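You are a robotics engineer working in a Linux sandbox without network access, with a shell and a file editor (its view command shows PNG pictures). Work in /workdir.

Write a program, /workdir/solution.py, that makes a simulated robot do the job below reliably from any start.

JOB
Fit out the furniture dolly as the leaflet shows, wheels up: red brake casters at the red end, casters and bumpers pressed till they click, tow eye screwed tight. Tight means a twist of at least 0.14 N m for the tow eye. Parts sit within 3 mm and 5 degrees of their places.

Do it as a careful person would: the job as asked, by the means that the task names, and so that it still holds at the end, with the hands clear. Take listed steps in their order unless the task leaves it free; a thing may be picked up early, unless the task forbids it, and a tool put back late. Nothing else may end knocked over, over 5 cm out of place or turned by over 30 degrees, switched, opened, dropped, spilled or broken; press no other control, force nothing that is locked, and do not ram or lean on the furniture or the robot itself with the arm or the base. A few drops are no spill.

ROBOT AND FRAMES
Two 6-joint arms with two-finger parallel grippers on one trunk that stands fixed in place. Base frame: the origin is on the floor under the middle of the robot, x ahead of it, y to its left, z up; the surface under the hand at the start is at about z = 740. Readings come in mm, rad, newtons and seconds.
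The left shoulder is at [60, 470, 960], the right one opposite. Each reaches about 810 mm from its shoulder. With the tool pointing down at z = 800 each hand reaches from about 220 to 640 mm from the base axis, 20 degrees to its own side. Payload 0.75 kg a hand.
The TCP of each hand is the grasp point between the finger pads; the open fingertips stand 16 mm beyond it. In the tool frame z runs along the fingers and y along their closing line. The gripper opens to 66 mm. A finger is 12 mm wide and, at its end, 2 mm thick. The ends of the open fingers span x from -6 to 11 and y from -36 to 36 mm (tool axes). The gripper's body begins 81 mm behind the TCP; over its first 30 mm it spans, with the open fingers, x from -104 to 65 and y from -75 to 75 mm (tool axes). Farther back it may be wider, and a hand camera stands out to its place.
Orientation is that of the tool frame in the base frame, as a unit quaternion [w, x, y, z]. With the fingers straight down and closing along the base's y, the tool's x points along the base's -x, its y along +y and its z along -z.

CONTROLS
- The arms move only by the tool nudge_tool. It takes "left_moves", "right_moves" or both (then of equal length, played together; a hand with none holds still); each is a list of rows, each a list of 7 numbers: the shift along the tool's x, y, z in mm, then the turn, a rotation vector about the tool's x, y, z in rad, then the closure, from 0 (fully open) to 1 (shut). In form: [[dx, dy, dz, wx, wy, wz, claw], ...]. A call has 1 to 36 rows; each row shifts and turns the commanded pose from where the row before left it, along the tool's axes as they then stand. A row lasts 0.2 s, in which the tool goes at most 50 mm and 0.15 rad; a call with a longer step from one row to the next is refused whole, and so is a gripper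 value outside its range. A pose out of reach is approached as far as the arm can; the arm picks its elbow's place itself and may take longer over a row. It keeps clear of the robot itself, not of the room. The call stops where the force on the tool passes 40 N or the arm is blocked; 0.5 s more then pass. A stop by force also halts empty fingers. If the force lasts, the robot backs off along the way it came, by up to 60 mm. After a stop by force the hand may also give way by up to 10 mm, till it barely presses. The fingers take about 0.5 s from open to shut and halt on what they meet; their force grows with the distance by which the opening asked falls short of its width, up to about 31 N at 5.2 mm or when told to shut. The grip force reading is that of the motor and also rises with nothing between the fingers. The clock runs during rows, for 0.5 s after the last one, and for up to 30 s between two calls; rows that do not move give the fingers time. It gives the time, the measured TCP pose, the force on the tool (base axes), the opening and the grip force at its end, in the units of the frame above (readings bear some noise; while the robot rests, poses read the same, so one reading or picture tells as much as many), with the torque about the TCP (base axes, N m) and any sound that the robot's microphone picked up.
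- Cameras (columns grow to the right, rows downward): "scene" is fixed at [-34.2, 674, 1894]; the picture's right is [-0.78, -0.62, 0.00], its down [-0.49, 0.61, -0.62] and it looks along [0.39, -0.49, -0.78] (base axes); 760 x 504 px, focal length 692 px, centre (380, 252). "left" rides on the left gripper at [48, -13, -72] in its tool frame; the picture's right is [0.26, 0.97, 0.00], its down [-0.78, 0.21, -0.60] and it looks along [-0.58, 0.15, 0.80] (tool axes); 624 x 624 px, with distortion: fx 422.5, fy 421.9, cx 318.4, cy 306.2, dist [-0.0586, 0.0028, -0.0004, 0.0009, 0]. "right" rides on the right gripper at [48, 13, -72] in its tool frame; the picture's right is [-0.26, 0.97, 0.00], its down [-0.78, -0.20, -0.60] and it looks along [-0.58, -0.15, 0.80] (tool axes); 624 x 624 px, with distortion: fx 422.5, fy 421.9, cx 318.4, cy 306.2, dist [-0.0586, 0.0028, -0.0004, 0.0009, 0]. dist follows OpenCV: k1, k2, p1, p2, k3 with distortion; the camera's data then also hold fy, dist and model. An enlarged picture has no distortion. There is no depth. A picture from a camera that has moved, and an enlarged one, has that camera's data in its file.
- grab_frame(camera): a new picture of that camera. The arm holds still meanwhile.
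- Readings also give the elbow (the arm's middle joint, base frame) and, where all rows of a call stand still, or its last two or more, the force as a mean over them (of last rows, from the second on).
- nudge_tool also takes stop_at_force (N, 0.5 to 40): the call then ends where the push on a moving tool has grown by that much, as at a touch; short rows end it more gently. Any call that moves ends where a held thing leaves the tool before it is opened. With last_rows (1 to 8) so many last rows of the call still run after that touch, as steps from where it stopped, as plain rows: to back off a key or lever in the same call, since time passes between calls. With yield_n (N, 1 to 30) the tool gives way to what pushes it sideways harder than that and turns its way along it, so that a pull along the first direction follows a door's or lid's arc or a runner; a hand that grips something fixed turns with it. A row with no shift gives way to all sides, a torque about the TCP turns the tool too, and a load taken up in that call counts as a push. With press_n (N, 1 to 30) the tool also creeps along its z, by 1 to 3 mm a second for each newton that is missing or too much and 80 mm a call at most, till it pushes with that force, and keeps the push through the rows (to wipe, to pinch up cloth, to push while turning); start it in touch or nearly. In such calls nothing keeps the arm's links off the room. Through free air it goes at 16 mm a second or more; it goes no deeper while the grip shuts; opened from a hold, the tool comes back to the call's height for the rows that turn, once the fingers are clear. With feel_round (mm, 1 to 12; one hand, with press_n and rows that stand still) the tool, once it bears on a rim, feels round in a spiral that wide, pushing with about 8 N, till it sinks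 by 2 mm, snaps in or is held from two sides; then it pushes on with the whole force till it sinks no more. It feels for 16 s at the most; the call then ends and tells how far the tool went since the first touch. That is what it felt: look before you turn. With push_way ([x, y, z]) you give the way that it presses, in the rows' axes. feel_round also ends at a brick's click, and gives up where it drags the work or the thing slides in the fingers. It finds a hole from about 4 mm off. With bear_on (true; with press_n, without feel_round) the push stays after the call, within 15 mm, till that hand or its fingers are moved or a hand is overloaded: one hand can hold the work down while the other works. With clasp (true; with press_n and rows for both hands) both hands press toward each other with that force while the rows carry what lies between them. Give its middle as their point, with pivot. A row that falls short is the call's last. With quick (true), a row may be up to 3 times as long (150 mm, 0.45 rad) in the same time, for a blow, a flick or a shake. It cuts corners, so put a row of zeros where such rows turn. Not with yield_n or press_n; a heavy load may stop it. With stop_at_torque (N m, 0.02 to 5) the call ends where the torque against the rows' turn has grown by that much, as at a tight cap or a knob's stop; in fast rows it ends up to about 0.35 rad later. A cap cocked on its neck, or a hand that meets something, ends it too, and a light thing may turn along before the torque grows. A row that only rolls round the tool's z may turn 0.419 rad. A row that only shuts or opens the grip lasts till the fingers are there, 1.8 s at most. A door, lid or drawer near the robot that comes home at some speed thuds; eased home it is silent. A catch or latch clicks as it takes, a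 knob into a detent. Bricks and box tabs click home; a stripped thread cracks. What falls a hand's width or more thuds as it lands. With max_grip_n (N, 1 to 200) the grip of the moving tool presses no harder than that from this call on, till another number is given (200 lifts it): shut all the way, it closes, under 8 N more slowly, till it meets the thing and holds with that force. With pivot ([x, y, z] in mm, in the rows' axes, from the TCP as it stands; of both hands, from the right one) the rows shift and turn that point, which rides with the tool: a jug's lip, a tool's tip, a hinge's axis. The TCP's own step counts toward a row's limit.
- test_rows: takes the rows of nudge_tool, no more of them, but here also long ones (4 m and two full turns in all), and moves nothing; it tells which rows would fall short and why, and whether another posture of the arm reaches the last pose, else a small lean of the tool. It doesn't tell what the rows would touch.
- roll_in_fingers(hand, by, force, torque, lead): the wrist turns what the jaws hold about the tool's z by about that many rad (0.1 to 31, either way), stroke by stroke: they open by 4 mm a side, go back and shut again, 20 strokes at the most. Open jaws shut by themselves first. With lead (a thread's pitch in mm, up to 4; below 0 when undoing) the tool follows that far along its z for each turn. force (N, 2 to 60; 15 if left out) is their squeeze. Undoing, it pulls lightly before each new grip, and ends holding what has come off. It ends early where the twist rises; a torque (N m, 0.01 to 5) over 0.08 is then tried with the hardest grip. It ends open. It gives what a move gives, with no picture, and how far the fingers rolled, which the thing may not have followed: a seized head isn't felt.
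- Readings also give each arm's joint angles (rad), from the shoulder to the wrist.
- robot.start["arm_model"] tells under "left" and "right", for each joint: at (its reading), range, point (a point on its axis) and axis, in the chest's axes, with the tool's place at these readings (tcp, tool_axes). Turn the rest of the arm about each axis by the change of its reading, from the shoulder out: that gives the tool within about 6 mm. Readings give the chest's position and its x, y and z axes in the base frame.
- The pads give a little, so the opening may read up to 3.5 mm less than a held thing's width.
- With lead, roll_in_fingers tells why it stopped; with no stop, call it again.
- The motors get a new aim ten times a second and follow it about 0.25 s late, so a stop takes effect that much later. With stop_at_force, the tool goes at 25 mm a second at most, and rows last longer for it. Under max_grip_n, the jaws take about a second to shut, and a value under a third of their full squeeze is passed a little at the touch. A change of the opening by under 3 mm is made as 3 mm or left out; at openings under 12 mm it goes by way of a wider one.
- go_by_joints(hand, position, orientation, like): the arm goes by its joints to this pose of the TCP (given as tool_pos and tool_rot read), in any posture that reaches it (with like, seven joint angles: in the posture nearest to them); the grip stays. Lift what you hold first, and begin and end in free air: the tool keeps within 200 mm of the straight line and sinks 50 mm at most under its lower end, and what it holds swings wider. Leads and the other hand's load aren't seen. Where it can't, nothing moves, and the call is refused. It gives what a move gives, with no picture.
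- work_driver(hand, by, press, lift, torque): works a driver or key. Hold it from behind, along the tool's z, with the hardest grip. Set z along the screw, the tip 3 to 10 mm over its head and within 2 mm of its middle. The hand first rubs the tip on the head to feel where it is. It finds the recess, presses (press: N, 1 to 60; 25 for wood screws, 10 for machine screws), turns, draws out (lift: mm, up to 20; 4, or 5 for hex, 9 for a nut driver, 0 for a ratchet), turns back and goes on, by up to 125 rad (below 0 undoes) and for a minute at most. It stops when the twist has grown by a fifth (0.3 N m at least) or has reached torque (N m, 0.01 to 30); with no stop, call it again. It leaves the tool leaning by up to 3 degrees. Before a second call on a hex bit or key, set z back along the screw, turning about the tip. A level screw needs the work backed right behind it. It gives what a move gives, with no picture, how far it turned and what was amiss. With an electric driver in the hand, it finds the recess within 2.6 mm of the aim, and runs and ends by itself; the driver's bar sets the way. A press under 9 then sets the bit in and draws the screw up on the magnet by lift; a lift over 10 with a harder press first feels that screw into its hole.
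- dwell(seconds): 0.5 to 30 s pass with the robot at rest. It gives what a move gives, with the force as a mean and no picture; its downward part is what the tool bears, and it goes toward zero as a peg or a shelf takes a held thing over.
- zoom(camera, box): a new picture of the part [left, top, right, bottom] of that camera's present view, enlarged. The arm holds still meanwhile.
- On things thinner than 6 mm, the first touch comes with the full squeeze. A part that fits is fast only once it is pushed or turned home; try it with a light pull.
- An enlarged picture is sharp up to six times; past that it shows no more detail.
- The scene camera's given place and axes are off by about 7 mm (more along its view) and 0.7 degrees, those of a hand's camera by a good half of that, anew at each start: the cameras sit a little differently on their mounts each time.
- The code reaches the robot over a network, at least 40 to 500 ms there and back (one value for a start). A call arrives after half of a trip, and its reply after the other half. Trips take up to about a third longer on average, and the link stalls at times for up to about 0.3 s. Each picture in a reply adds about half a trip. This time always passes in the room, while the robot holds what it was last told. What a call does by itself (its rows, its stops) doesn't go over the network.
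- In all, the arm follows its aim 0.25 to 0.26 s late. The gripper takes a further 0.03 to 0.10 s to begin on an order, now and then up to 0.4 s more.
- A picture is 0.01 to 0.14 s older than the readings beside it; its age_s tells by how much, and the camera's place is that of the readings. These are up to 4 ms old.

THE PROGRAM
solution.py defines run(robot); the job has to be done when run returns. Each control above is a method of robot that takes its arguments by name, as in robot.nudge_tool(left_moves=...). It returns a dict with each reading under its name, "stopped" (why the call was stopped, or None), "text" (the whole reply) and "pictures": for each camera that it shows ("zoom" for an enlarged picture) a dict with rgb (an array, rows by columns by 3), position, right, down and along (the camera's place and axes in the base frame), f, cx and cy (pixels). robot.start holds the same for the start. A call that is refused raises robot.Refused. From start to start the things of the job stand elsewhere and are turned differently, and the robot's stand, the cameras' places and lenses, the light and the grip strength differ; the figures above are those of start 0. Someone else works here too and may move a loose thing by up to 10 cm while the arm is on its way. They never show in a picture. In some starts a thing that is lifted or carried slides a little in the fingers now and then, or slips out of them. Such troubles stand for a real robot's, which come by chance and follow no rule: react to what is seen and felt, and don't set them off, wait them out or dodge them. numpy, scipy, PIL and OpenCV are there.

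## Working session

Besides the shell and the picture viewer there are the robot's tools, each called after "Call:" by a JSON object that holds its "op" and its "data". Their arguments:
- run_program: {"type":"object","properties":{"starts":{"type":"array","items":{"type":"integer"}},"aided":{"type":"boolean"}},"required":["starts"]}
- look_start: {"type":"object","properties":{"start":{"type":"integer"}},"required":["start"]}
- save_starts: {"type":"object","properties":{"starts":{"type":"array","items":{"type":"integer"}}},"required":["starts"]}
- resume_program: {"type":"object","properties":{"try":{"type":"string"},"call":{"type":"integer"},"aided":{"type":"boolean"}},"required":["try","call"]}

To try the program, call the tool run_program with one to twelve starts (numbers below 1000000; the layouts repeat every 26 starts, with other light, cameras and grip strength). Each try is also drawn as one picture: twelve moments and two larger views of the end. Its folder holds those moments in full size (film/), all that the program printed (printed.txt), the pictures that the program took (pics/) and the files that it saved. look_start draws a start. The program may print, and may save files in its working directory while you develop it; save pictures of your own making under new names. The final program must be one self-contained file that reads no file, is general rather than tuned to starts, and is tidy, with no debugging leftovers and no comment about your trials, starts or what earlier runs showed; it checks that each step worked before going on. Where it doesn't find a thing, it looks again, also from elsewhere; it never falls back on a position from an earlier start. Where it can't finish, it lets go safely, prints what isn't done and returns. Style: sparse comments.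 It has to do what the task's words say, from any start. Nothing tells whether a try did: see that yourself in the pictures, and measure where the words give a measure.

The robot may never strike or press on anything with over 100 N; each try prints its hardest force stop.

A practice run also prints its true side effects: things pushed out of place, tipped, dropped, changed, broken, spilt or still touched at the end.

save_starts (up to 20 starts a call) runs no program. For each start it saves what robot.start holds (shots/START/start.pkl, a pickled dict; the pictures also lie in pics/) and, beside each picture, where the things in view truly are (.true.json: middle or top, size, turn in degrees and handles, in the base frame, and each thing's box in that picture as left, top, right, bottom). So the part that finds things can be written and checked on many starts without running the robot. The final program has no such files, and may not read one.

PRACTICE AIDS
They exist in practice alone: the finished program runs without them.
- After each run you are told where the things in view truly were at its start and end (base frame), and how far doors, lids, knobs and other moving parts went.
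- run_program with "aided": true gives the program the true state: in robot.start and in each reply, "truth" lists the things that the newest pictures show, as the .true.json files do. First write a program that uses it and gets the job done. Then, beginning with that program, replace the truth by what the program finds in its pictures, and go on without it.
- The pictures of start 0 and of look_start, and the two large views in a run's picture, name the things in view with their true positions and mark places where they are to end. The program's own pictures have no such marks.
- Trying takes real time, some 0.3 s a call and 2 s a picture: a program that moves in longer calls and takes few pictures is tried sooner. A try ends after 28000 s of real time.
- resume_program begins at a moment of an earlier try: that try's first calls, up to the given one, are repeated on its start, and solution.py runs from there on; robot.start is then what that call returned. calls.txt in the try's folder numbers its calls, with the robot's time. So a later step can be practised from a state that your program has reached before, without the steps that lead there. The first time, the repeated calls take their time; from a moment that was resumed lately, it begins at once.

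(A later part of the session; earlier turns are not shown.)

Call:
{"op": "run_program", "data": {"starts": [109,114,115,105,107,116], "aided": true}}

```text
start 109: the program ran to its end; ended at 1232 s after 612 calls; force stops 0; side effects: none; picture: runs/021_start109/film.png
truly, at the start (base frame, mm): dolly frame middle [510.0, -75.0, 760.0], turned -90.0 degrees; caster bushing middle [619.0, 266.0, 759.0], turned -1.0 degrees; caster bushing middle [669.0, -92.0, 759.0], turned -169.0 degrees; caster bushing middle [423.0, 204.0, 759.0], turned 22.0 degrees; caster bushing middle [408.0, 145.0, 759.0], turned -1.0 degrees; plain caster middle [572.0, -292.0, 784.0], turned -13.0 degrees; plain caster middle [507.0, -371.0, 756.0], turned -12.0 degrees; brake caster middle [660.0, -312.0, 784.0], turned -13.0 degrees; brake caster middle [618.0, -404.0, 779.0], turned 88.0 degrees; end bumper middle [348.0, -11.0, 753.0], turned -2.0 degrees; end bumper middle [418.0, -335.0, 753.0], turned -165.0 degrees; tow eye middle [636.0, 162.0, 789.0], turned -97.0 degrees; caster wheel middle [584.0, -294.0, 817.0], turned to 0.0 degrees (shut 0.0, open 360.0); bushing block middle [581.0, 169.0, 757.0], turned -97.0 degrees; caster wheel middle [512.0, -406.0, 753.0], turned to 0.0 degrees (shut 0.0, open 360.0); caster wheel middle [618.0, -400.0, 812.0], turned to 0.0 degrees (shut 0.0, open 360.0)
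truly, at the end (base frame, mm): dolly frame middle [451.0, -115.0, 760.0], turned -112.0 degrees; caster bushing middle [327.0, -199.0, 772.0], turned -130.0 degrees; caster bushing middle [480.0, -262.0, 772.0], turned -45.0 degrees; caster bushing middle [575.0, -30.0, 772.0], turned 122.0 degrees; caster bushing middle [421.0, 33.0, 772.0], turned 32.0 degrees; plain caster middle [577.0, -28.0, 801.0], turned 32.0 degrees; plain caster middle [423.0, 34.0, 801.0], turned 59.0 degrees; brake caster middle [481.0, -273.0, 801.0], turned -89.0 degrees; brake caster middle [338.0, -193.0, 801.0], turned 31.0 degrees; end bumper middle [508.0, 26.0, 775.0], turned 68.0 degrees; end bumper middle [394.0, -255.0, 775.0], turned -112.0 degrees; tow eye middle [375.0, -84.0, 796.0], turned -44.0 degrees; caster wheel middle [339.0, -192.0, 834.0], turned to 0.0 degrees (shut 0.0, open 360.0); caster wheel middle [481.0, -275.0, 834.0], turned to -0.1 degrees (shut 0.0, open 360.0); worn brake middle [380.0, -625.0, 756.0], turned 90.0 degrees; scrap tray middle [530.0, -522.0, 754.0], turned -90.0 degrees
truly, parts that move: caster wheel turns from 0 (shut) to 360 (open) degrees: 0 at the start, 0 to 0 on the way, 0 at the end; caster wheel turns from 0 (shut) to 360 (open) degrees: 0 at the start, 0 to 0 on the way, 0 at the end; caster wheel turns from 0 (shut) to 360 (open) degrees: 0 at the start, 0 to 0 on the way, 0 at the end; caster wheel turns from 0 (shut) to 360 (open) degrees: 0 at the start, 0 to 0 on the way, 0 at the end; caster wheel turns from 0 (shut) to 360 (open) degrees: 0 at the start, 0 to 0 on the way, 0 at the end; caster wheel turns from 0 (shut) to 360 (open) degrees: -0 at the start, -0 to -0 on the way, -0 at the end; caster wheel turns from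 0 (shut) to 360 (open) degrees: 0 at the start, 0 to 0 on the way, 0 at the end; caster wheel turns from 0 (shut) to 360 (open) degrees: -0 at the start, -0 to -0 on the way, -0 at the end
The dolly is fitted out.

start 114: the program ran to its end; ended at 1059 s after 485 calls; force stops 0; side effects: none; picture: runs/021_start114/film.png
truly, at the start (base frame, mm): dolly frame middle [534.0, -16.0, 760.0], turned 96.0 degrees; caster bushing middle [387.0, 260.0, 759.0], turned 99.0 degrees; caster bushing middle [330.0, 246.0, 759.0], turned 154.0 degrees; caster bushing middle [368.0, 67.0, 759.0], turned -98.0 degrees; caster bushing middle [278.0, 231.0, 759.0], turned 0.0 degrees; plain caster middle [487.0, -244.0, 784.0], turned 5.0 degrees; plain caster middle [488.0, -378.0, 756.0], turned -107.0 degrees; brake caster middle [576.0, -236.0, 784.0], turned 5.0 degrees; brake caster middle [582.0, -306.0, 784.0], turned 5.0 degrees; end bumper middle [331.0, 159.0, 753.0], turned 180.0 degrees; end bumper middle [329.0, -251.0, 753.0], turned -21.0 degrees; tow eye middle [586.0, 239.0, 789.0], turned -99.0 degrees; caster wheel middle [498.0, -243.0, 817.0], turned to -0.0 degrees (shut 0.0, open 360.0); bushing block middle [532.0, 249.0, 757.0], turned -99.0 degrees; caster wheel middle [578.0, -236.0, 817.0], turned to 0.0 degrees (shut 0.0, open 360.0); caster block middle [527.0, -276.0, 757.0], turned -85.0 degrees
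truly, at the end (base frame, mm): dolly frame middle [381.0, 24.0, 760.0], turned 116.0 degrees; caster bushing middle [363.0, -125.0, 772.0], turned -154.0 degrees; caster bushing middle [400.0, 173.0, 772.0], turned -87.0 degrees; caster bushing middle [511.0, -51.0, 772.0], turned 144.0 degrees; caster bushing middle [252.0, 100.0, 772.0], turned 96.0 degrees; plain caster middle [361.0, -122.0, 802.0], turned 118.0 degrees; brake caster middle [256.0, 111.0, 801.0], turned 69.0 degrees; brake caster middle [405.0, 184.0, 801.0], turned 66.0 degrees; end bumper middle [314.0, 160.0, 775.0], turned 116.0 degrees; end bumper middle [448.0, -112.0, 775.0], turned 116.0 degrees; tow eye middle [455.0, 61.0, 796.0], turned 99.0 degrees; worn brake middle [330.0, -575.0, 756.0], turned 90.0 degrees; scrap tray middle [480.0, -472.0, 754.0], turned -90.0 degrees; tension knob middle [330.0, -670.0, 752.0], turned 90.0 degrees; caster wheel middle [406.0, 186.0, 834.0], turned to 0.7 degrees (shut 0.0, open 360.0); film dispenser stand middle [455.0, -625.0, 817.0], turned -90.0 degrees
truly, parts that move: caster wheel turns from 0 (shut) to 360 (open) degrees: -0 at the start, -0 to -0 on the way, -0 at the end; caster wheel turns from 0 (shut) to 360 (open) degrees: 0 at the start, 0 to 0 on the way, -0 at the end; caster wheel turns from 0 (shut) to 360 (open) degrees: 0 at the start, 0 to 0.7 on the way, 0.7 at the end; caster wheel turns from 0 (shut) to 360 (open) degrees: 0 at the start, 0 to 0 on the way, -0 at the end; caster wheel turns from 0 (shut) to 360 (open) degrees: 0 at the start, 0 to 0.2 on the way, 0.2 at the end; caster wheel turns from 0 (shut) to 360 (open) degrees: -0 at the start, -0 to -0 on the way, -0 at the end; caster wheel turns from 0 (shut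) to 360 (open) degrees: -0 at the start, -0 to -0 on the way, -0 at the end; caster wheel turns from 0 (shut) to 360 (open) degrees: -0 at the start, -0 to -0 on the way, -0 at the end
The dolly is fitted out.

start 115: the program ran to its end; ended at 1327 s after 634 calls; force stops 0; side effects: dolly caster2 on the floor; picture: runs/021_start115/film.png
truly, at the start (base frame, mm): dolly frame middle [440.0, 101.0, 760.0], turned -89.0 degrees; caster bushing middle [587.0, 273.0, 759.0], turned 166.0 degrees; caster bushing middle [360.0, 329.0, 759.0], turned -71.0 degrees; caster bushing middle [448.0, 302.0, 759.0], turned 104.0 degrees; caster bushing middle [528.0, 304.0, 759.0], turned -39.0 degrees; plain caster middle [443.0, -105.0, 784.0], turned 0.0 degrees; plain caster middle [348.0, -207.0, 756.0], turned 92.0 degrees; brake caster middle [532.0, -105.0, 784.0], turned 0.0 degrees; brake caster middle [623.0, -245.0, 754.0], turned -41.0 degrees; end bumper middle [351.0, 419.0, 753.0], turned 17.0 degrees; end bumper middle [312.0, -144.0, 753.0], turned -98.0 degrees; tow eye middle [541.0, 408.0, 789.0], turned -89.0 degrees; caster wheel middle [454.0, -105.0, 817.0], turned to -0.0 degrees (shut 0.0, open 360.0); caster wheel middle [534.0, -105.0, 817.0], turned to 0.0 degrees (shut 0.0, open 360.0); caster block middle [480.0, -140.0, 757.0], turned -90.0 degrees; caster wheel middle [381.0, -194.0, 753.0], turned to 0.0 degrees (shut 0.0, open 360.0)
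truly, at the end (base frame, mm): dolly frame middle [379.0, 100.0, 760.0], turned -88.0 degrees; caster bushing middle [300.0, -29.0, 772.0], turned 127.0 degrees; caster bushing middle [292.0, 221.0, 772.0], turned -55.0 degrees; caster bushing middle [466.0, -23.0, 772.0], turned -153.0 degrees; caster bushing middle [457.0, 228.0, 772.0], turned -53.0 degrees; plain caster middle [455.0, 226.0, 801.0], turned -136.0 degrees; brake caster middle [528.0, -104.0, 784.0], turned 2.0 degrees; brake caster middle [623.0, -245.0, 754.0], turned -41.0 degrees; end bumper middle [373.0, 252.0, 775.0], turned -88.0 degrees; end bumper middle [384.0, -52.0, 775.0], turned 92.0 degrees; tow eye middle [296.0, 96.0, 796.0], turned -88.0 degrees; worn brake middle [330.0, -425.0, 756.0], turned 90.0 degrees; tension knob middle [330.0, -520.0, 752.0], turned 90.0 degrees; top hub middle [330.0, -610.0, 756.0], turned 90.0 degrees; film dispenser stand middle [455.0, -475.0, 817.0], turned -90.0 degrees; bushing block middle [484.0, 408.0, 757.0], turned -89.0 degrees
truly, parts that move: caster wheel turns from 0 (shut) to 360 (open) degrees: -0 at the start, -0 to -0 on the way, -0 at the end; caster wheel turns from 0 (shut) to 360 (open) degrees: 0 at the start, 0 to 0 on the way, 0 at the end; caster wheel turns from 0 (shut) to 360 (open) degrees: 0 at the start, 0 to 0 on the way, 0 at the end; caster wheel turns from 0 (shut) to 360 (open) degrees: -0 at the start, -0 to -0 on the way, -0 at the end; caster wheel turns from 0 (shut) to 360 (open) degrees: -0 at the start, -0.1 to 0.2 on the way, 0.2 at the end; caster wheel turns from 0 (shut) to 360 (open) degrees: 0 at the start, 0 to 0 on the way, 0 at the end; caster wheel turns from 0 (shut) to 360 (open) degrees: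 0 at the start, 0 to 0 on the way, 0 at the end; caster wheel turns from 0 (shut) to 360 (open) degrees: 0 at the start, 0 to 0 on the way, 0 at the end
Stopped: no plain caster is to be found
Not done: a plain caster at the plain end; a brake caster at the red end; a brake caster at the red end

start 105: the program ran to its end; ended at 1206 s after 660 calls; force stops 1, the hardest at 40 N; side effects: none; picture: runs/021_start105/film.png
truly, at the start (base frame, mm): dolly frame middle [481.0, 0.0, 760.0], turned 10.0 degrees; caster bushing middle [616.0, 180.0, 759.0], turned -80.0 degrees; caster bushing middle [701.0, 321.0, 759.0], turned 19.0 degrees; caster bushing middle [358.0, 324.0, 759.0], turned -5.0 degrees; caster bushing middle [366.0, 223.0, 759.0], turned 41.0 degrees; plain caster middle [487.0, -229.0, 784.0], turned -17.0 degrees; plain caster middle [466.0, -296.0, 784.0], turned -17.0 degrees; brake caster middle [572.0, -256.0, 784.0], turned -17.0 degrees; brake caster middle [551.0, -323.0, 784.0], turned -17.0 degrees; end bumper middle [304.0, 234.0, 753.0], turned -4.0 degrees; end bumper middle [385.0, -224.0, 753.0], turned 170.0 degrees; tow eye middle [541.0, 286.0, 789.0], turned -90.0 degrees; caster wheel middle [498.0, -233.0, 817.0], turned to -0.0 degrees (shut 0.0, open 360.0); caster wheel middle [477.0, -300.0, 817.0], turned to -0.0 degrees (shut 0.0, open 360.0); bushing block middle [486.0, 287.0, 757.0], turned -90.0 degrees; caster wheel middle [574.0, -257.0, 817.0], turned to 0.0 degrees (shut 0.0, open 360.0)
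truly, at the end (base frame, mm): dolly frame middle [374.0, -33.0, 760.0], turned -18.0 degrees; caster bushing middle [230.0, -72.0, 772.0], turned -55.0 degrees; caster bushing middle [281.0, 84.0, 772.0], turned -141.0 degrees; caster bushing middle [468.0, -150.0, 772.0], turned 40.0 degrees; caster bushing middle [518.0, 7.0, 772.0], turned -70.0 degrees; plain caster middle [281.0, 87.0, 801.0], turned 78.0 degrees; plain caster middle [231.0, -70.0, 801.0], turned 77.0 degrees; brake caster middle [529.0, 13.0, 801.0], turned 30.0 degrees; brake caster middle [478.0, -144.0, 801.0], turned 30.0 degrees; end bumper middle [230.0, 14.0, 775.0], turned -18.0 degrees; end bumper middle [519.0, -80.0, 775.0], turned -17.0 degrees; tow eye middle [349.0, -112.0, 796.0], turned -83.0 degrees; worn brake middle [330.0, -525.0, 756.0], turned 90.0 degrees; tension knob middle [330.0, -620.0, 752.0], turned 90.0 degrees; scrap tray middle [480.0, -422.0, 754.0], turned -90.0 degrees; film dispenser stand middle [455.0, -575.0, 817.0], turned -90.0 degrees
truly, parts that move: caster wheel turns from 0 (shut) to 360 (open) degrees: -0 at the start, -0 to -0 on the way, -0 at the end; caster wheel turns from 0 (shut) to 360 (open) degrees: -0 at the start, -0 to -0 on the way, 0 at the end; caster wheel turns from 0 (shut) to 360 (open) degrees: 0 at the start, 0 to 0 on the way, 0 at the end; caster wheel turns from 0 (shut) to 360 (open) degrees: -0 at the start, -0 to -0 on the way, -0 at the end; caster wheel turns from 0 (shut) to 360 (open) degrees: 0 at the start, 0 to 0 on the way, -0 at the end; caster wheel turns from 0 (shut) to 360 (open) degrees: -0 at the start, -0 to -0 on the way, -0 at the end; caster wheel turns from 0 (shut) to 360 (open) degrees: 0 at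 the start, 0 to 0 on the way, 0 at the end; caster wheel turns from 0 (shut) to 360 (open) degrees: 0 at the start, 0 to 0 on the way, 0 at the end
The dolly is fitted out.

start 107: the program ran to its end; ended at 968 s after 377 calls; force stops 0; side effects: none; picture: runs/021_start107/film.png
truly, at the start (base frame, mm): dolly frame middle [550.0, 127.0, 760.0], turned -83.0 degrees; caster bushing middle [330.0, 296.0, 759.0], turned 49.0 degrees; caster bushing middle [333.0, 104.0, 759.0], turned -39.0 degrees; caster bushing middle [627.0, 439.0, 764.0], turned 91.0 degrees; caster bushing middle [410.0, 350.0, 759.0], turned -2.0 degrees; plain caster middle [504.0, -146.0, 784.0], turned -3.0 degrees; plain caster middle [500.0, -216.0, 784.0], turned -3.0 degrees; brake caster middle [593.0, -151.0, 784.0], turned -3.0 degrees; brake caster middle [590.0, -221.0, 784.0], turned -3.0 degrees; end bumper middle [377.0, 440.0, 753.0], turned -83.0 degrees; end bumper middle [367.0, -113.0, 753.0], turned -95.0 degrees; tow eye middle [599.0, 375.0, 789.0], turned -95.0 degrees; caster wheel middle [516.0, -147.0, 817.0], turned to -0.0 degrees (shut 0.0, open 360.0); caster wheel middle [512.0, -217.0, 817.0], turned to -0.0 degrees (shut 0.0, open 360.0); caster wheel middle [595.0, -151.0, 817.0], turned to 0.0 degrees (shut 0.0, open 360.0); caster block middle [540.0, -183.0, 757.0], turned -93.0 degrees
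truly, at the end (base frame, mm): dolly frame middle [489.0, 81.0, 760.0], turned -103.0 degrees; caster bushing middle [381.0, -24.0, 772.0], turned -78.0 degrees; caster bushing middle [542.0, -59.0, 772.0], turned -117.0 degrees; caster bushing middle [637.0, 448.0, 751.0], turned 130.0 degrees; caster bushing middle [596.0, 185.0, 772.0], turned -126.0 degrees; plain caster middle [504.0, -146.0, 784.0], turned -3.0 degrees; plain caster middle [500.0, -216.0, 784.0], turned -3.0 degrees; brake caster middle [593.0, -151.0, 784.0], turned -3.0 degrees; brake caster middle [590.0, -221.0, 784.0], turned -3.0 degrees; end bumper middle [522.0, 229.0, 775.0], turned -102.0 degrees; end bumper middle [456.0, -67.0, 775.0], turned -103.0 degrees; tow eye middle [408.0, 98.0, 796.0], turned -82.0 degrees; worn brake middle [380.0, -425.0, 756.0], turned 90.0 degrees; tension knob middle [380.0, -520.0, 752.0], turned 90.0 degrees; top hub middle [380.0, -610.0, 756.0], turned 90.0 degrees; film dispenser stand middle [505.0, -475.0, 817.0], turned -90.0 degrees
truly, parts that move: caster wheel turns from 0 (shut) to 360 (open) degrees: -0 at the start, -0 to -0 on the way, -0 at the end; caster wheel turns from 0 (shut) to 360 (open) degrees: -0 at the start, -0 to -0 on the way, -0 at the end; caster wheel turns from 0 (shut) to 360 (open) degrees: 0 at the start, 0 to 0 on the way, 0 at the end; caster wheel turns from 0 (shut) to 360 (open) degrees: -0 at the start, -0 to -0 on the way, -0 at the end; caster wheel turns from 0 (shut) to 360 (open) degrees: 0 at the start, 0 to 0 on the way, 0 at the end
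Not done: a bushing at the plain end; a plain caster at the plain end; a plain caster at the plain end; a brake caster at the red end; a brake caster at the red end

start 116: the program ran to its end; ended at 1132 s after 506 calls; force stops 0; side effects: none; picture: runs/021_start116/film.png
truly, at the start (base frame, mm): dolly frame middle [458.0, 9.0, 760.0], turned -89.0 degrees; caster bushing middle [617.0, 281.0, 759.0], turned 86.0 degrees; caster bushing middle [304.0, 23.0, 759.0], turned 29.0 degrees; caster bushing middle [621.0, 172.0, 759.0], turned 42.0 degrees; caster bushing middle [331.0, 312.0, 759.0], turned 151.0 degrees; plain caster middle [456.0, -202.0, 784.0], turned 4.0 degrees; plain caster middle [371.0, -307.0, 756.0], turned 25.0 degrees; brake caster middle [546.0, -196.0, 784.0], turned 4.0 degrees; brake caster middle [531.0, -322.0, 754.0], turned 82.0 degrees; end bumper middle [309.0, 214.0, 753.0], turned -92.0 degrees; end bumper middle [301.0, -229.0, 753.0], turned -11.0 degrees; tow eye middle [526.0, 272.0, 789.0], turned -80.0 degrees; caster wheel middle [468.0, -201.0, 817.0], turned to 0.0 degrees (shut 0.0, open 360.0); bushing block middle [472.0, 263.0, 757.0], turned -80.0 degrees; caster wheel middle [368.0, -272.0, 753.0], turned to 7.0 degrees (shut 0.0, open 360.0); caster wheel middle [548.0, -196.0, 817.0], turned to 0.0 degrees (shut 0.0, open 360.0)
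truly, at the end (base frame, mm): dolly frame middle [363.0, 9.0, 760.0], turned -90.0 degrees; caster bushing middle [281.0, -117.0, 772.0], turned 17.0 degrees; caster bushing middle [446.0, -116.0, 772.0], turned -51.0 degrees; caster bushing middle [281.0, 134.0, 772.0], turned 73.0 degrees; caster bushing middle [446.0, 134.0, 772.0], turned -111.0 degrees; plain caster middle [447.0, 136.0, 801.0], turned 55.0 degrees; plain caster middle [283.0, 133.0, 801.0], turned -18.0 degrees; brake caster middle [456.0, -110.0, 801.0], turned 30.0 degrees; brake caster middle [286.0, -127.0, 801.0], turned -64.0 degrees; end bumper middle [363.0, 161.0, 775.0], turned -90.0 degrees; end bumper middle [364.0, -143.0, 775.0], turned -90.0 degrees; tow eye middle [281.0, 8.0, 796.0], turned -106.0 degrees; worn brake middle [330.0, -525.0, 756.0], turned 90.0 degrees; tension knob middle [330.0, -620.0, 752.0], turned 90.0 degrees; scrap tray middle [480.0, -422.0, 754.0], turned -90.0 degrees; film dispenser stand middle [455.0, -575.0, 817.0], turned -90.0 degrees
truly, parts that move: caster wheel turns from 0 (shut) to 360 (open) degrees: 0 at the start, 0 to 0 on the way, 0 at the end; caster wheel turns from 0 (shut) to 360 (open) degrees: 7 at the start, 6.8 to 7 on the way, 6.8 at the end; caster wheel turns from 0 (shut) to 360 (open) degrees: 0 at the start, 0 to 0 on the way, 0 at the end; caster wheel turns from 0 (shut) to 360 (open) degrees: 0 at the start, 0 to 7 on the way, 6.8 at the end; caster wheel turns from 0 (shut) to 360 (open) degrees: -0 at the start, -0.2 to -0 on the way, -0.2 at the end; caster wheel turns from 0 (shut) to 360 (open) degrees: 0 at the start, 0 to 0 on the way, 0 at the end; caster wheel turns from 0 (shut) to 360 (open) degrees: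 0 at the start, 0 to 0 on the way, 0 at the end; caster wheel turns from 0 (shut) to 360 (open) degrees: 0 at the start, 0 to 0 on the way, 0 at the end
The dolly is fitted out.
```

```bash
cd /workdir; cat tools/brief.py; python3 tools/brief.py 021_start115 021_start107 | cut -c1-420
```

```text
import sys,re,collections
# per-step summary of a trace: calls used, wriggles, stirs, troubles
for run in sys.argv[1:]:
    print('---',run); cur=None; out=[]
    def flush(n):
        if cur: out.append('%d+%d %s %s %s'%(cur['n'],n-cur['n'],cur['k'],' '.join(cur['ev']),' '.join('%s%d'%kv for kv in cur['c'].items())))
    n=0
    for l in open(f'/workdir/runs/{run}/trace.txt'):
        m=re.match(r'\s*(\d+)\s+(\d+)\s+(.*)',l)
        if not m: out.append(l.rstrip()[:150]); continue
        n=int(m[1]); t=m[3]
        if t.startswith('=== fill'): flush(n); cur=dict(n=n,k=re.sub(r' cpu.*','',t[9:]).replace(' caster',''),ev=[],c=collections.Counter()); continue
        if t.startswith('END'): flush(n); cur=None; out.append('%s t=%s'%(t,m[2]))
        if t.startswith('frame (') and 'missing []' not in t: out.append(t)
        if not cur: continue
        w=t.split()[0]
        if w=='cheapest' and not cur['ev']: cur['ev'].append(re.sub(r'cheapest seat(\[.*?\]) = \((\S+).*',r'\1 c\2',t).replace(', ',','))
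        if w=='first' : cur['g']=t
        if w=='take' and '=' not in t: cur['ev'].append('T')
        if w=='next': cur['ev'].append(re.sub(r'next (\w)\w+ = \(\S+ (\w).*',r'\1\2',t))
        if w in('slide_frame','screw_on','lay_down','scene_views') and '=' not in t: cur['ev'].append(w)
        if w=='!!': cur['ev'].append('!'+' '.join(t.split()[2:9]).replace('the ','')+'!')
        if w=='HEARD' and 'snap' not in t: cur['ev'].append(t)
        if w=='STOPPED' and 'torque' not in t and 'twist' not in t: cur['ev'].append('STOP:'+t[40:70])
        if w in('stir:','wriggle') and '=' not in t: cur['c'][w[:4]]+=1
        if w in('press_home','drop_in','screw_in') and t.endswith('False'): cur['ev'].append('FALSE')
    print('\n'.join(out))
--- 021_start115
42+8 bumper [-152,0] c0.5 T !grasp bumper is not between the! 
50+23 bumper [-152,0] c0.9 T lg 
73+18 bumper [152,0] cinf slide_frame 
91+22 bumper [152,0] c8.1 slide_frame 
113+25 bumper [152,0] c0.0 T rg 
138+96 eye [0,-82] c0.4 T lg 
234+23 bushing [125,82] c0.1 T lg 
257+24 bushing [125,-82] c0.0 T lg 
281+24 bushing [-125,82] c0.0 T lg 
305+30 bushing [-125,-82] c0.0 T lg wrig1
335+59 plain [-125,82] c3.9 T rr T lg !enter! lg !enter! lg 
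394+87 plain [-125,-82] c5.5 T rh lg !enter! lg FALSE stir4
481+4 plain [-125,-82] c0.0 HEARD thud !grasp plain caster is not where! 
485+149 plain scene_views scene_views scene_views 
END cpu 270 t=1327
--- 021_start107
42+24 bumper [-152,0] c0.4 T lg 
66+29 bumper [152,0] c1.8 T rg 
95+109 eye [0,-82] c0.5 T lg 
204+19 bushing [125,82] cinf slide_frame 
223+25 bushing [125,82] c1.8 T rg 
248+26 bushing [-125,82] c0.0 T lg 
274+22 bushing [125,-82] c0.0 T lg 
296+10 bushing [-125,-82] c0.0 T !grasp bushing was not gripped well! 
306+4 bushing [-125,-82] c0.0 T !grasp bushing cannot be reached! 
310+4 bushing [-125,-82] cinf T !grasp bushing cannot be reached! 
314+4 bushing [-125,-82] cinf T !grasp bushing cannot be reached! 
318+4 bushing [-125,-82] cinf T !grasp bushing cannot be reached! 
322+4 bushing [-125,-82] cinf T !grasp bushing cannot be reached! 
326+4 bushing [-125,-82] cinf T !grasp bushing cannot be reached! 
330+4 bushing [-125,-82] cinf T !grasp bushing cannot be reached! 
334+4 bushing [-125,-82] cinf T !grasp bushing cannot be reached! 
338+4 bushing [-125,-82] cinf T !grasp bushing cannot be reached! 
342+4 bushing [-125,-82] cinf T !grasp bushing cannot be reached! 
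346+4 bushing [-125,-82] cinf T !grasp bushing cannot be reached! 
350+4 bushing [-125,-82] cinf T !grasp bushing cannot be reached! 
354+4 bushing [-125,-82] cinf T !grasp bushing cannot be reached! 
358+4 bushing [-125,-82] cinf T !grasp bushing cannot be reached! 
362+4 bushing [-125,-82] cinf T !grasp bushing cannot be reached! 
366+4 bushing [-125,-82] cinf T !grasp bushing cannot be reached! 
370+7 bushing [-125,-82] cinf T !grasp bushing cannot be reached! 
END cpu 224 t=968
```

```bash
cd /workdir; awk '$1>=335 && $1<=486' runs/021_start115/trace.txt | cut -c1-150 | awk 'NR<=140'
```

```text
 335  683    . frame 0.91/335 moved [0.5 0.3 0.4] 0deg true[1, -3, 0]/0
 335  683    . bushing 0.90/103 moved [-0.6 -0.7 -0.6] 1deg true[2, -2, 1]/0
 335  683    . bushing 0.91/104 moved [-0.8 -1.  -9. ] 1deg true[3, -1, 1]/0
 335  683    . bushing 0.24/35 moved [-0.2 -0.1 -4.9] 0deg true[2, -2, -11]/0
 335  683   sits L bushing(290,223,41|14/0) seat[-125, -82] = -1.0
 335  683  drop_in = True
 335  683  === fill plain caster cpu 99
 335  683   first  = (3.9 right grip-15)
 335  683   first  = (5.5 right grip105)
 335  683  cheapest seat[-125, 82] = (3.9 plain caster(439,-102,33|0/1))
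 335  683  take plain caster(439,-102,33|0/1) True
 335  683   grasp plain caster(439,-102,33|0/1) True
 335  683    first  = (3.9 right grip-15)
 338  699    . caster block 0.92/235 moved [-0.1  0.3  2.1] 0deg true[1, -3, -1]/0
 338  699    . brake caster 0.70/124 moved [-1.2 -0.1 -1.2] 2deg true[3, -3, 1]/0
 338  699    . plain caster 0.87/135 moved [-0.3 -0.5 -1.8] 1deg true[2, -3, 1]/0
 338  699    . plain caster 0.62/61 moved [-0.6  0.4 -0.3] 1deg true[-1, 3, 2]/93
 338  699    . plain caster 0.87/133 moved [ 0.  -0.  -0.5] 0deg true[2, -3, 1]/0
 338  699    first  = (3.9 right grip-15)
 340  702    . plain caster 0.83/193 moved [-1.   0.1  1.8] 1deg true[3, -3, -1]/0
 342  705    trim 1 [-1.5  0.7 -0.6] -> [-0.   0.5  1.2]
 343  706    grip [25.2]
 343  706   grasp = R
 345  707   . plain caster 0.84/170 moved [ 1.1  0.1 -0.1] 1deg true[2, -2, 0]/1
 345  707  next right = (3.9 rest (439,-102,35|-60/0) None)
 345  707  set_down R (439,-102,35|-60/0)
 345  707   stand_in R (439,-102,35|-60/0)
 345  707    enter R (439,-102,35|-60/0)
 345  707     approach R (439,-102,35|-60/0) 35.0
 347  712      . caster block 1.00/238 moved [-2.4 -1.7 -0.5] 2deg true[1, -2, 0]/0
 347  712      . plain caster 0.92/182 moved [-0.1 -0.7 -0.3] 1deg true[2, -2, 0]/0
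 349  713     . caster block 1.01/133 moved [0.2 0.3 0.4] 0deg true[1, -3, -1]/0
 349  713     . plain caster 0.86/170 moved [-0.1  0.4  0.1] 1deg true[1, -2, 0]/1
 350  715     lower to 35.0 f0: rad -0.6 tan 0.8 h 33.6 0.2deg F [0.7 0.8 2.1] open 25.2
 351  717     lower to 35.0 f0: rad -0.4 tan -1.9 h 34.8 0.2deg F [-2.  -1.9  0.9] open 25.2
 352  719     lower to 23.4 f0: rad 0.4 tan 0.1 h 24.4 0.1deg F [3.  3.  2.7] open 25.2
 353  720     lower to 18.8 f0: rad -0.1 tan 0.6 h 20.0 0.1deg F [3.  3.  2.9] open 25.2
 354  722     lower to 17.0 f0: rad -0.9 tan 0.6 h 17.7 0.1deg F [0.1 0.3 2.2] open 25.2
 354  722    enter = (435,-105,35|-58/0)
 355  723    lower to 12.1 f0: rad -0.1 tan 0.1 h 13.7 0.1deg F [2.6 3.  2.5] open 25.2
 356  724    lower to 8.2 f0: rad 0.3 tan 0.3 h 8.4 0.1deg F [3.  2.9 2.4] open 25.2
 357  726    lower to 2.9 f0: rad 0.7 tan -0.1 h 3.6 0.3deg F [3.  3.  2.4] open 25.2
 358  727    lower to 1.0 f0: rad -0.7 tan -0.1 h 0.9 0.1deg F [-0.2 -0.7  1.7] open 25.2
 360  730   stand_in = True
 360  730  take plain caster(435,-105,35|-58/0) True
 360  730   grasp plain caster(435,-105,35|-58/0) True
 360  730    first  = (0.8 left grip38)
 363  741    . caster block 0.95/145 moved [ 0.6 -0.7 -1.3] 1deg true[1, -2, 1]/0
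 363  741    . brake caster 0.77/77 moved [ 3.5 -1.2  0.7] 2deg true[-2, -2, 1]/0
 363  741    . plain caster 0.77/186 moved [-1.2  1.8  0.9] 1deg true[2, -5, 0]/0
 363  741    . plain caster 0.31/41 moved [ -8.8  -6.4 -11.7] 2deg true[8, 9, 13]/93
 363  741    . plain caster 0.79/186 moved [ 0.  -0.4 -0.1] 1deg true[2, -5, 0]/0
 363  741    first  = (0.7 left grip38)
 365  745    . plain caster 0.60/218 moved [-0.9  2.2 -8.3] 1deg true[3, -7, 8]/0
 366  746    trim 0 [-0.9 -0.7 -0.1] -> [-0.9 -0.7 -0.1]
 367  748    grip [28.8]
 367  748   grasp = L
 369  749   . plain caster 0.43/124 moved [ 0.3 -1.1  0.2] 2deg true[4, -6, 8]/0
 369  749   . plain caster 0.53/149 moved [ 4.6 -7.1  5.2] 10deg true[0, -2, 3]/0
 369  749   . plain caster 0.67/178 moved [-4.5  7.3  7.3] 24deg true[2, -4, -3]/0
 369  749  next left = (0.0 goal (455,230,51|-136/0) None)
 369  749  press_home L (455,230,51|-136/0) seat[-125, 82]
 369  749   enter L (455,230,51|-136/0)
 369  749    approach L (455,230,51|-136/0) 35.0
 371  755     . frame 0.81/403 moved [-0.3 -1.2  1.1] 0deg true[2, -1, -1]/0
 371  755     . plain caster 0.46/111 moved [ 0.7  0.7 -3.7] 2deg true[-2, -7, -4]/11
 371  755     . plain caster 0.48/119 moved [ 0.3  0.2 -3.8] 3deg true[-2, -6, -4]/11
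 371  755     . plain caster 0.50/115 moved [ 5.9  7.4 -4.6] 48deg true[0, -7, -6]/11
 373  758    . frame 0.91/344 moved [ 0.6 -0.1  0.3] 0deg true[1, -2, 0]/0
 373  758    . plain caster 0.44/121 moved [-0.7 -0.7 -1. ] 3deg true[-1, -6, -4]/13
 373  758    . plain caster 0.46/128 moved [-0.5 -0.5 -0.9] 3deg true[-1, -6, -4]/13
 373  758    . plain caster 0.50/127 moved [ 9.2 10.8  0.4] 53deg true[-2, -9, -7]/13
 373  758   !! Slid enter 
 373  758  next left = (1.0 goal (455,229,51|-136/0) None)
 373  758  press_home L (455,229,51|-136/0) seat[-125, 82]
 373  758   enter L (455,229,51|-136/0)
 373  758    approach L (455,229,51|-136/0) 35.0
 375  761     . frame 0.85/495 moved [-0.1 -0.3  0.2] 0deg true[2, -2, 0]/0
 375  761     . plain caster 0.56/118 moved [ 1.5 -1.3 -1.3] 3deg true[-3, -9, -3]/5
 375  761     . plain caster 0.55/124 moved [ 2.4 -0.6 -0.8] 5deg true[-4, -9, -3]/5
 375  761     . plain caster 0.54/117 moved [ 7.2  4.3 -4.1] 38deg true[-3, -9, -3]/5
 377  764    . frame 0.77/427 moved [ 0.3 -0.2  0.1] 0deg true[1, -2, 0]/0
 377  764    . plain caster 0.54/121 moved [-1.  -1.6  0.5] 3deg true[-3, -8, -3]/8
 377  764    . plain caster 0.58/119 moved [-5.5 -5.1 -1.4] 5deg true[1, -4, -2]/8
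 377  764    . plain caster 0.64/135 moved [ 0.4  0.4 -5.3] 31deg true[1, -3, -1]/8
 377  764   !! Slid enter 
 377  764  next left = (0.8 goal (455,229,51|-136/0) None)
 377  764  press_home L (455,229,51|-136/0) seat[-125, 82]
 377  764   enter L (455,229,51|-136/0)
 377  764    approach L (455,229,51|-136/0) 35.0
 379  766     . frame 0.86/497 moved [-0.1 -0.5  0.6] 0deg true[2, -2, -1]/0
 379  766     . plain caster 0.67/130 moved [-0.4 -0.4 -0.2] 1deg true[2, -3, -1]/4
 381  768    . frame 0.86/462 moved [0.2 0.3 0.2] 0deg true[1, -3, 0]/0
 381  768    . plain caster 0.65/152 moved [-0.5 -0.8  0.3] 2deg true[2, -2, -2]/3
 382  770    lower to 35.0 f0: rad -0.7 tan -1.0 h 32.9 0.3deg F [-0.8  1.2  1.9] open 25.4
 383  772    lower to 35.0 f0: rad -0.9 tan 0.8 h 33.2 0.2deg F [ 1.2 -0.7  0.5] open 25.4
 384  774    lower to 24.2 f0: rad -1.1 tan 0.4 h 26.7 0.4deg F [-1.   0.3  2.8] open 25.4
 385  775    lower to 21.9 f0: rad -0.5 tan 0.4 h 23.9 0.1deg F [-6.   2.5  1.2] open 25.4
 386  776    lower to 19.1 f0: rad -0.5 tan 0.2 h 21.1 0.2deg F [-9.3  3.6  1.4] open 25.4
 387  777    lower to 17.0 f0: rad -1.0 tan 0.3 h 16.8 0.3deg F [ 3.3 -0.5  2. ] open 25.2
 387  777   enter = (455,230,51|-136/0)
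 388  779   lower to 1.0 f4: rad -0.3 tan -0.0 h 2.4 0.1deg F [ 2.6 -1.5  6.2] open 25.2
 389  780   lower to 1.9 f11: rad -0.3 tan 0.0 h 1.9 0.0deg F [-8.7  2.  13.1] open 25.2
 390  782   lower to 1.4 f17: rad 0.2 tan 0.2 h 1.6 0.1deg F [-4.9  1.2 18.3] open 25.2
 391  783     HEARD snap
 391  783   lower to 1.1 f22: rad 0.5 tan 0.6 h 0.7 0.1deg F [-0.3 -1.2 23.4] open 25.2
 394  786    . frame 0.84/456 moved [0.1 0.3 0. ] 0deg true[1, -2, 0]/0
 394  786    . plain caster 0.69/200 moved [ 0.  -0.2  0.4] 0deg true[2, -2, 0]/0
 394  786    . plain caster 0.73/213 moved [-0.2 -0.5 -7.7] 1deg true[2, -1, 0]/0
 394  786    . plain caster 0.39/103 moved [-1.   0.4 -3.7] 1deg true[3, -2, -12]/0
 394  786   sits L plain caster(455,230,51|-136/0) seat[-125, 82] = 0.3
 394  786  press_home = True
 394  786  === fill plain caster cpu 112
 394  786   first  = (5.5 right grip105)
 394  786  cheapest seat[-125, -82] = (5.5 plain caster(341,-216,15|-41/92))
 394  786  take plain caster(341,-216,15|-41/92) True
 394  786   grasp plain caster(341,-216,15|-41/92) True
 394  786    first  = (5.5 right grip105)
 397  797    . caster block 0.99/268 moved [-2.3  2.   0.2] 1deg true[2, -4, 0]/0
 397  797    . tray 0.51/34 moved [2.4 4.9 2.3] 1deg true[-4, -6, 8]/0
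 397  797    . brake caster 0.81/113 moved [ 0.1  2.7 -0.5] 2deg true[0, -5, 1]/0
 397  797    . plain caster 0.53/112 moved [-0.7  1.1  0.5] 1deg true[-1, 2, 1]/93
 397  797    . plain caster 0.54/112 moved [-0.1 -0.1  0.2] 0deg true[-1, 2, 1]/93
 397  797    . plain caster 0.53/111 moved [-2.3  7.3 -0.2] 10deg true[3, -8, 1]/93
 397  797    first  = (5.3 right grip105)
 399  803    . plain caster 0.56/165 moved [ 0.6 -0.9  0.1] 1deg true[1, -2, 0]/93
 400  805    trim 0 [-0.4  0.9  0.3] -> [-0.4  0.9  0.3]
 401  806    grip [9.9]
 401  806   grasp = R
 403  808   . plain caster 0.60/48 moved [ 0.2 -0.2  0.3] 1deg true[2, -2, 0]/93
 403  808   . plain caster 0.75/44 moved [4.  0.9 1.5] 4deg true[-2, -2, 0]/93
 403  808  next right = (4.8 hand over (340,0,150|110/67) grip28)
 403  808  hand_over R (340,0,150|110/67) grip28
 405  812   . plain caster 0.37/14 moved [ 0.8 -2.7  1.7] 1deg true[-1, -1, -5]/65
 405  812   . plain caster 0.50/32 moved [-1.5 -0.3 -2.8] 6deg true[2, -3, -2]/65
 405  812   . plain caster 0.37/30 moved [ -1.1  12.8 -20.7] 71deg true[7, -14, 18]/65
 408  819   . plain caster 0.72/76 moved [ 0.6 -1.7 -2.4] 3deg true[1, -1, 1]/65
 410  820   . plain caster 0.80/120 moved [-0.9  0.6  0.6] 1deg true[2, -1, 1]/65
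 411  821   trim 0 [ 0.6 -0.1  1. ] -> [ 0.6 -0.1  1. ]
 412  823   grip [25.4]
```

```bash
cd /workdir; awk '$1>=296 && $1<=312' runs/021_start107/trace.txt | cut -c1-170; grep -n "bushing(" runs/021_start107/trace.txt | head -5
```

```text
 296  704    . frame 0.93/544 moved [ 0.2 -0.1  0.1] 0deg true[1, -4, 0]/0
 296  704    . bushing 0.87/136 moved [ 0.4 -1.  -0.3] 1deg true[0, -3, 0]/0
 296  704    . bushing 0.89/139 moved [ 0.5 -1.1 -8.4] 0deg true[0, -3, 0]/0
 296  704    . bushing 0.16/24 moved [-0.1 -1.8  4.9] 0deg true[1, -3, -21]/0
 296  704   sits L bushing(381,-20,41|-127/0) seat[125, -82] = -0.4
 296  704  drop_in = True
 296  704  === fill bushing cpu 63
 296  704  cheapest seat[-125, -82] = (0.0 bushing(624,446,29|1/4))
 296  704  take bushing(624,446,29|1/4) True
 296  704   grasp bushing(624,446,29|1/4) True
 296  704    first  = (0.0 left grip30)
 298  710    . bushing 0.94/83 moved [-1.3  0.   0.5] 2deg true[1, -6, 3]/6
 298  710    . bushing 0.96/82 moved [-0.2 -0.3  0.5] 1deg true[1, -5, 3]/6
 298  710    first  = (0.0 left grip18)
 300  713    . bushing 0.88/129 moved [ 0.4 -1.2  1.7] 2deg true[1, -4, 1]/6
 301  715    trim 0 [0.6 0.6 1.1] -> [0.6 0.6 1.1]
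 302  717    grip [0.0]
 304  721   !! Trouble grasp the bushing was not gripped well
 304  721  empty_hands 
 304  721   come_up 
 306  724  === fill bushing cpu 63
 306  724  cheapest seat[-125, -82] = (0.0 bushing(623,444,32|2/6))
 306  724  take bushing(623,444,32|2/6) True
 306  724   grasp bushing(623,444,32|2/6) True
 306  724    first  = (0.0 left grip18)
 308  726    . bushing 0.19/17 moved [1.8 9.2 1.5] 1deg true[12, -4, -13]/79
 308  726    . bushing 0.17/15 moved [ 2.2 10.1  0.1] 1deg true[11, -5, -12]/79
 308  726    first  = (inf left grip52)
 308  726   !! Trouble grasp the bushing cannot be reached
 308  726  empty_hands 
 308  726   come_up 
 310  730  === fill bushing cpu 64
 310  730   first  = (inf left grip52)
 310  730  cheapest seat[-125, -82] = (inf bushing(642,458,14|47/79))
 310  730  shift_frame seat[-125, -82] inf
 310  730    first  = (inf left grip52)
 310  730   cheapest seat[-125, -82] = (inf bushing(642,458,14|47/79))
 310  730    first  = (inf left grip52)
 310  730   cheapest seat[-125, -82] = (inf bushing(642,458,14|47/79))
 310  730    first  = (inf left grip52)
 310  730   cheapest seat[-125, -82] = (inf bushing(642,458,14|47/79))
 310  730    first  = (inf left grip52)
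 310  730   cheapest seat[-125, -82] = (inf bushing(642,458,14|47/79))
 310  730    first  = (inf left grip52)
 310  730   cheapest seat[-125, -82] = (inf bushing(642,458,14|47/79))
 310  730    first  = (inf left grip52)
 310  730   cheapest seat[-125, -82] = (inf bushing(642,458,14|47/79))
 310  730    first  = (inf left grip52)
 310  730   cheapest seat[-125, -82] = (inf bushing(642,458,14|47/79))
 310  730    first  = (inf left grip52)
 310  730   cheapest seat[-125, -82] = (inf bushing(642,458,14|47/79))
 310  730    first  = (inf left grip52)
 310  730   cheapest seat[-125, -82] = (inf bushing(642,458,14|47/79))
 310  730    first  = (inf left grip52)
 310  730   cheapest seat[-125, -82] = (inf bushing(642,458,14|47/79))
 310  730  shift_frame = False
 310  730  take bushing(642,458,14|47/79) True
 310  730   grasp bushing(642,458,14|47/79) True
 310  730    first  = (inf left grip52)
 312  742    . bushing 0.92/52 moved [-0.1  0.2 -0.2] 1deg true[1, -3, -1]/79
 312  742    . bushing 0.93/53 moved [ 0.   0.  -0.1] 0deg true[1, -3, -1]/79
 312  742    first  = (inf left grip52)
 312  742   !! Trouble grasp the bushing cannot be reached
 312  742  empty_hands 
 312  742   come_up 
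236:  42   92     bushing(331,109,27|1/1)
237:  42   92     bushing(328,300,28|0/1)
239:  42   92     bushing(408,354,28|-0/1)
240:  42   92     bushing(626,449,28|0/2)
431: 204  536  cheapest seat[125, 82] = (inf bushing(331,109,27|1/1))
```

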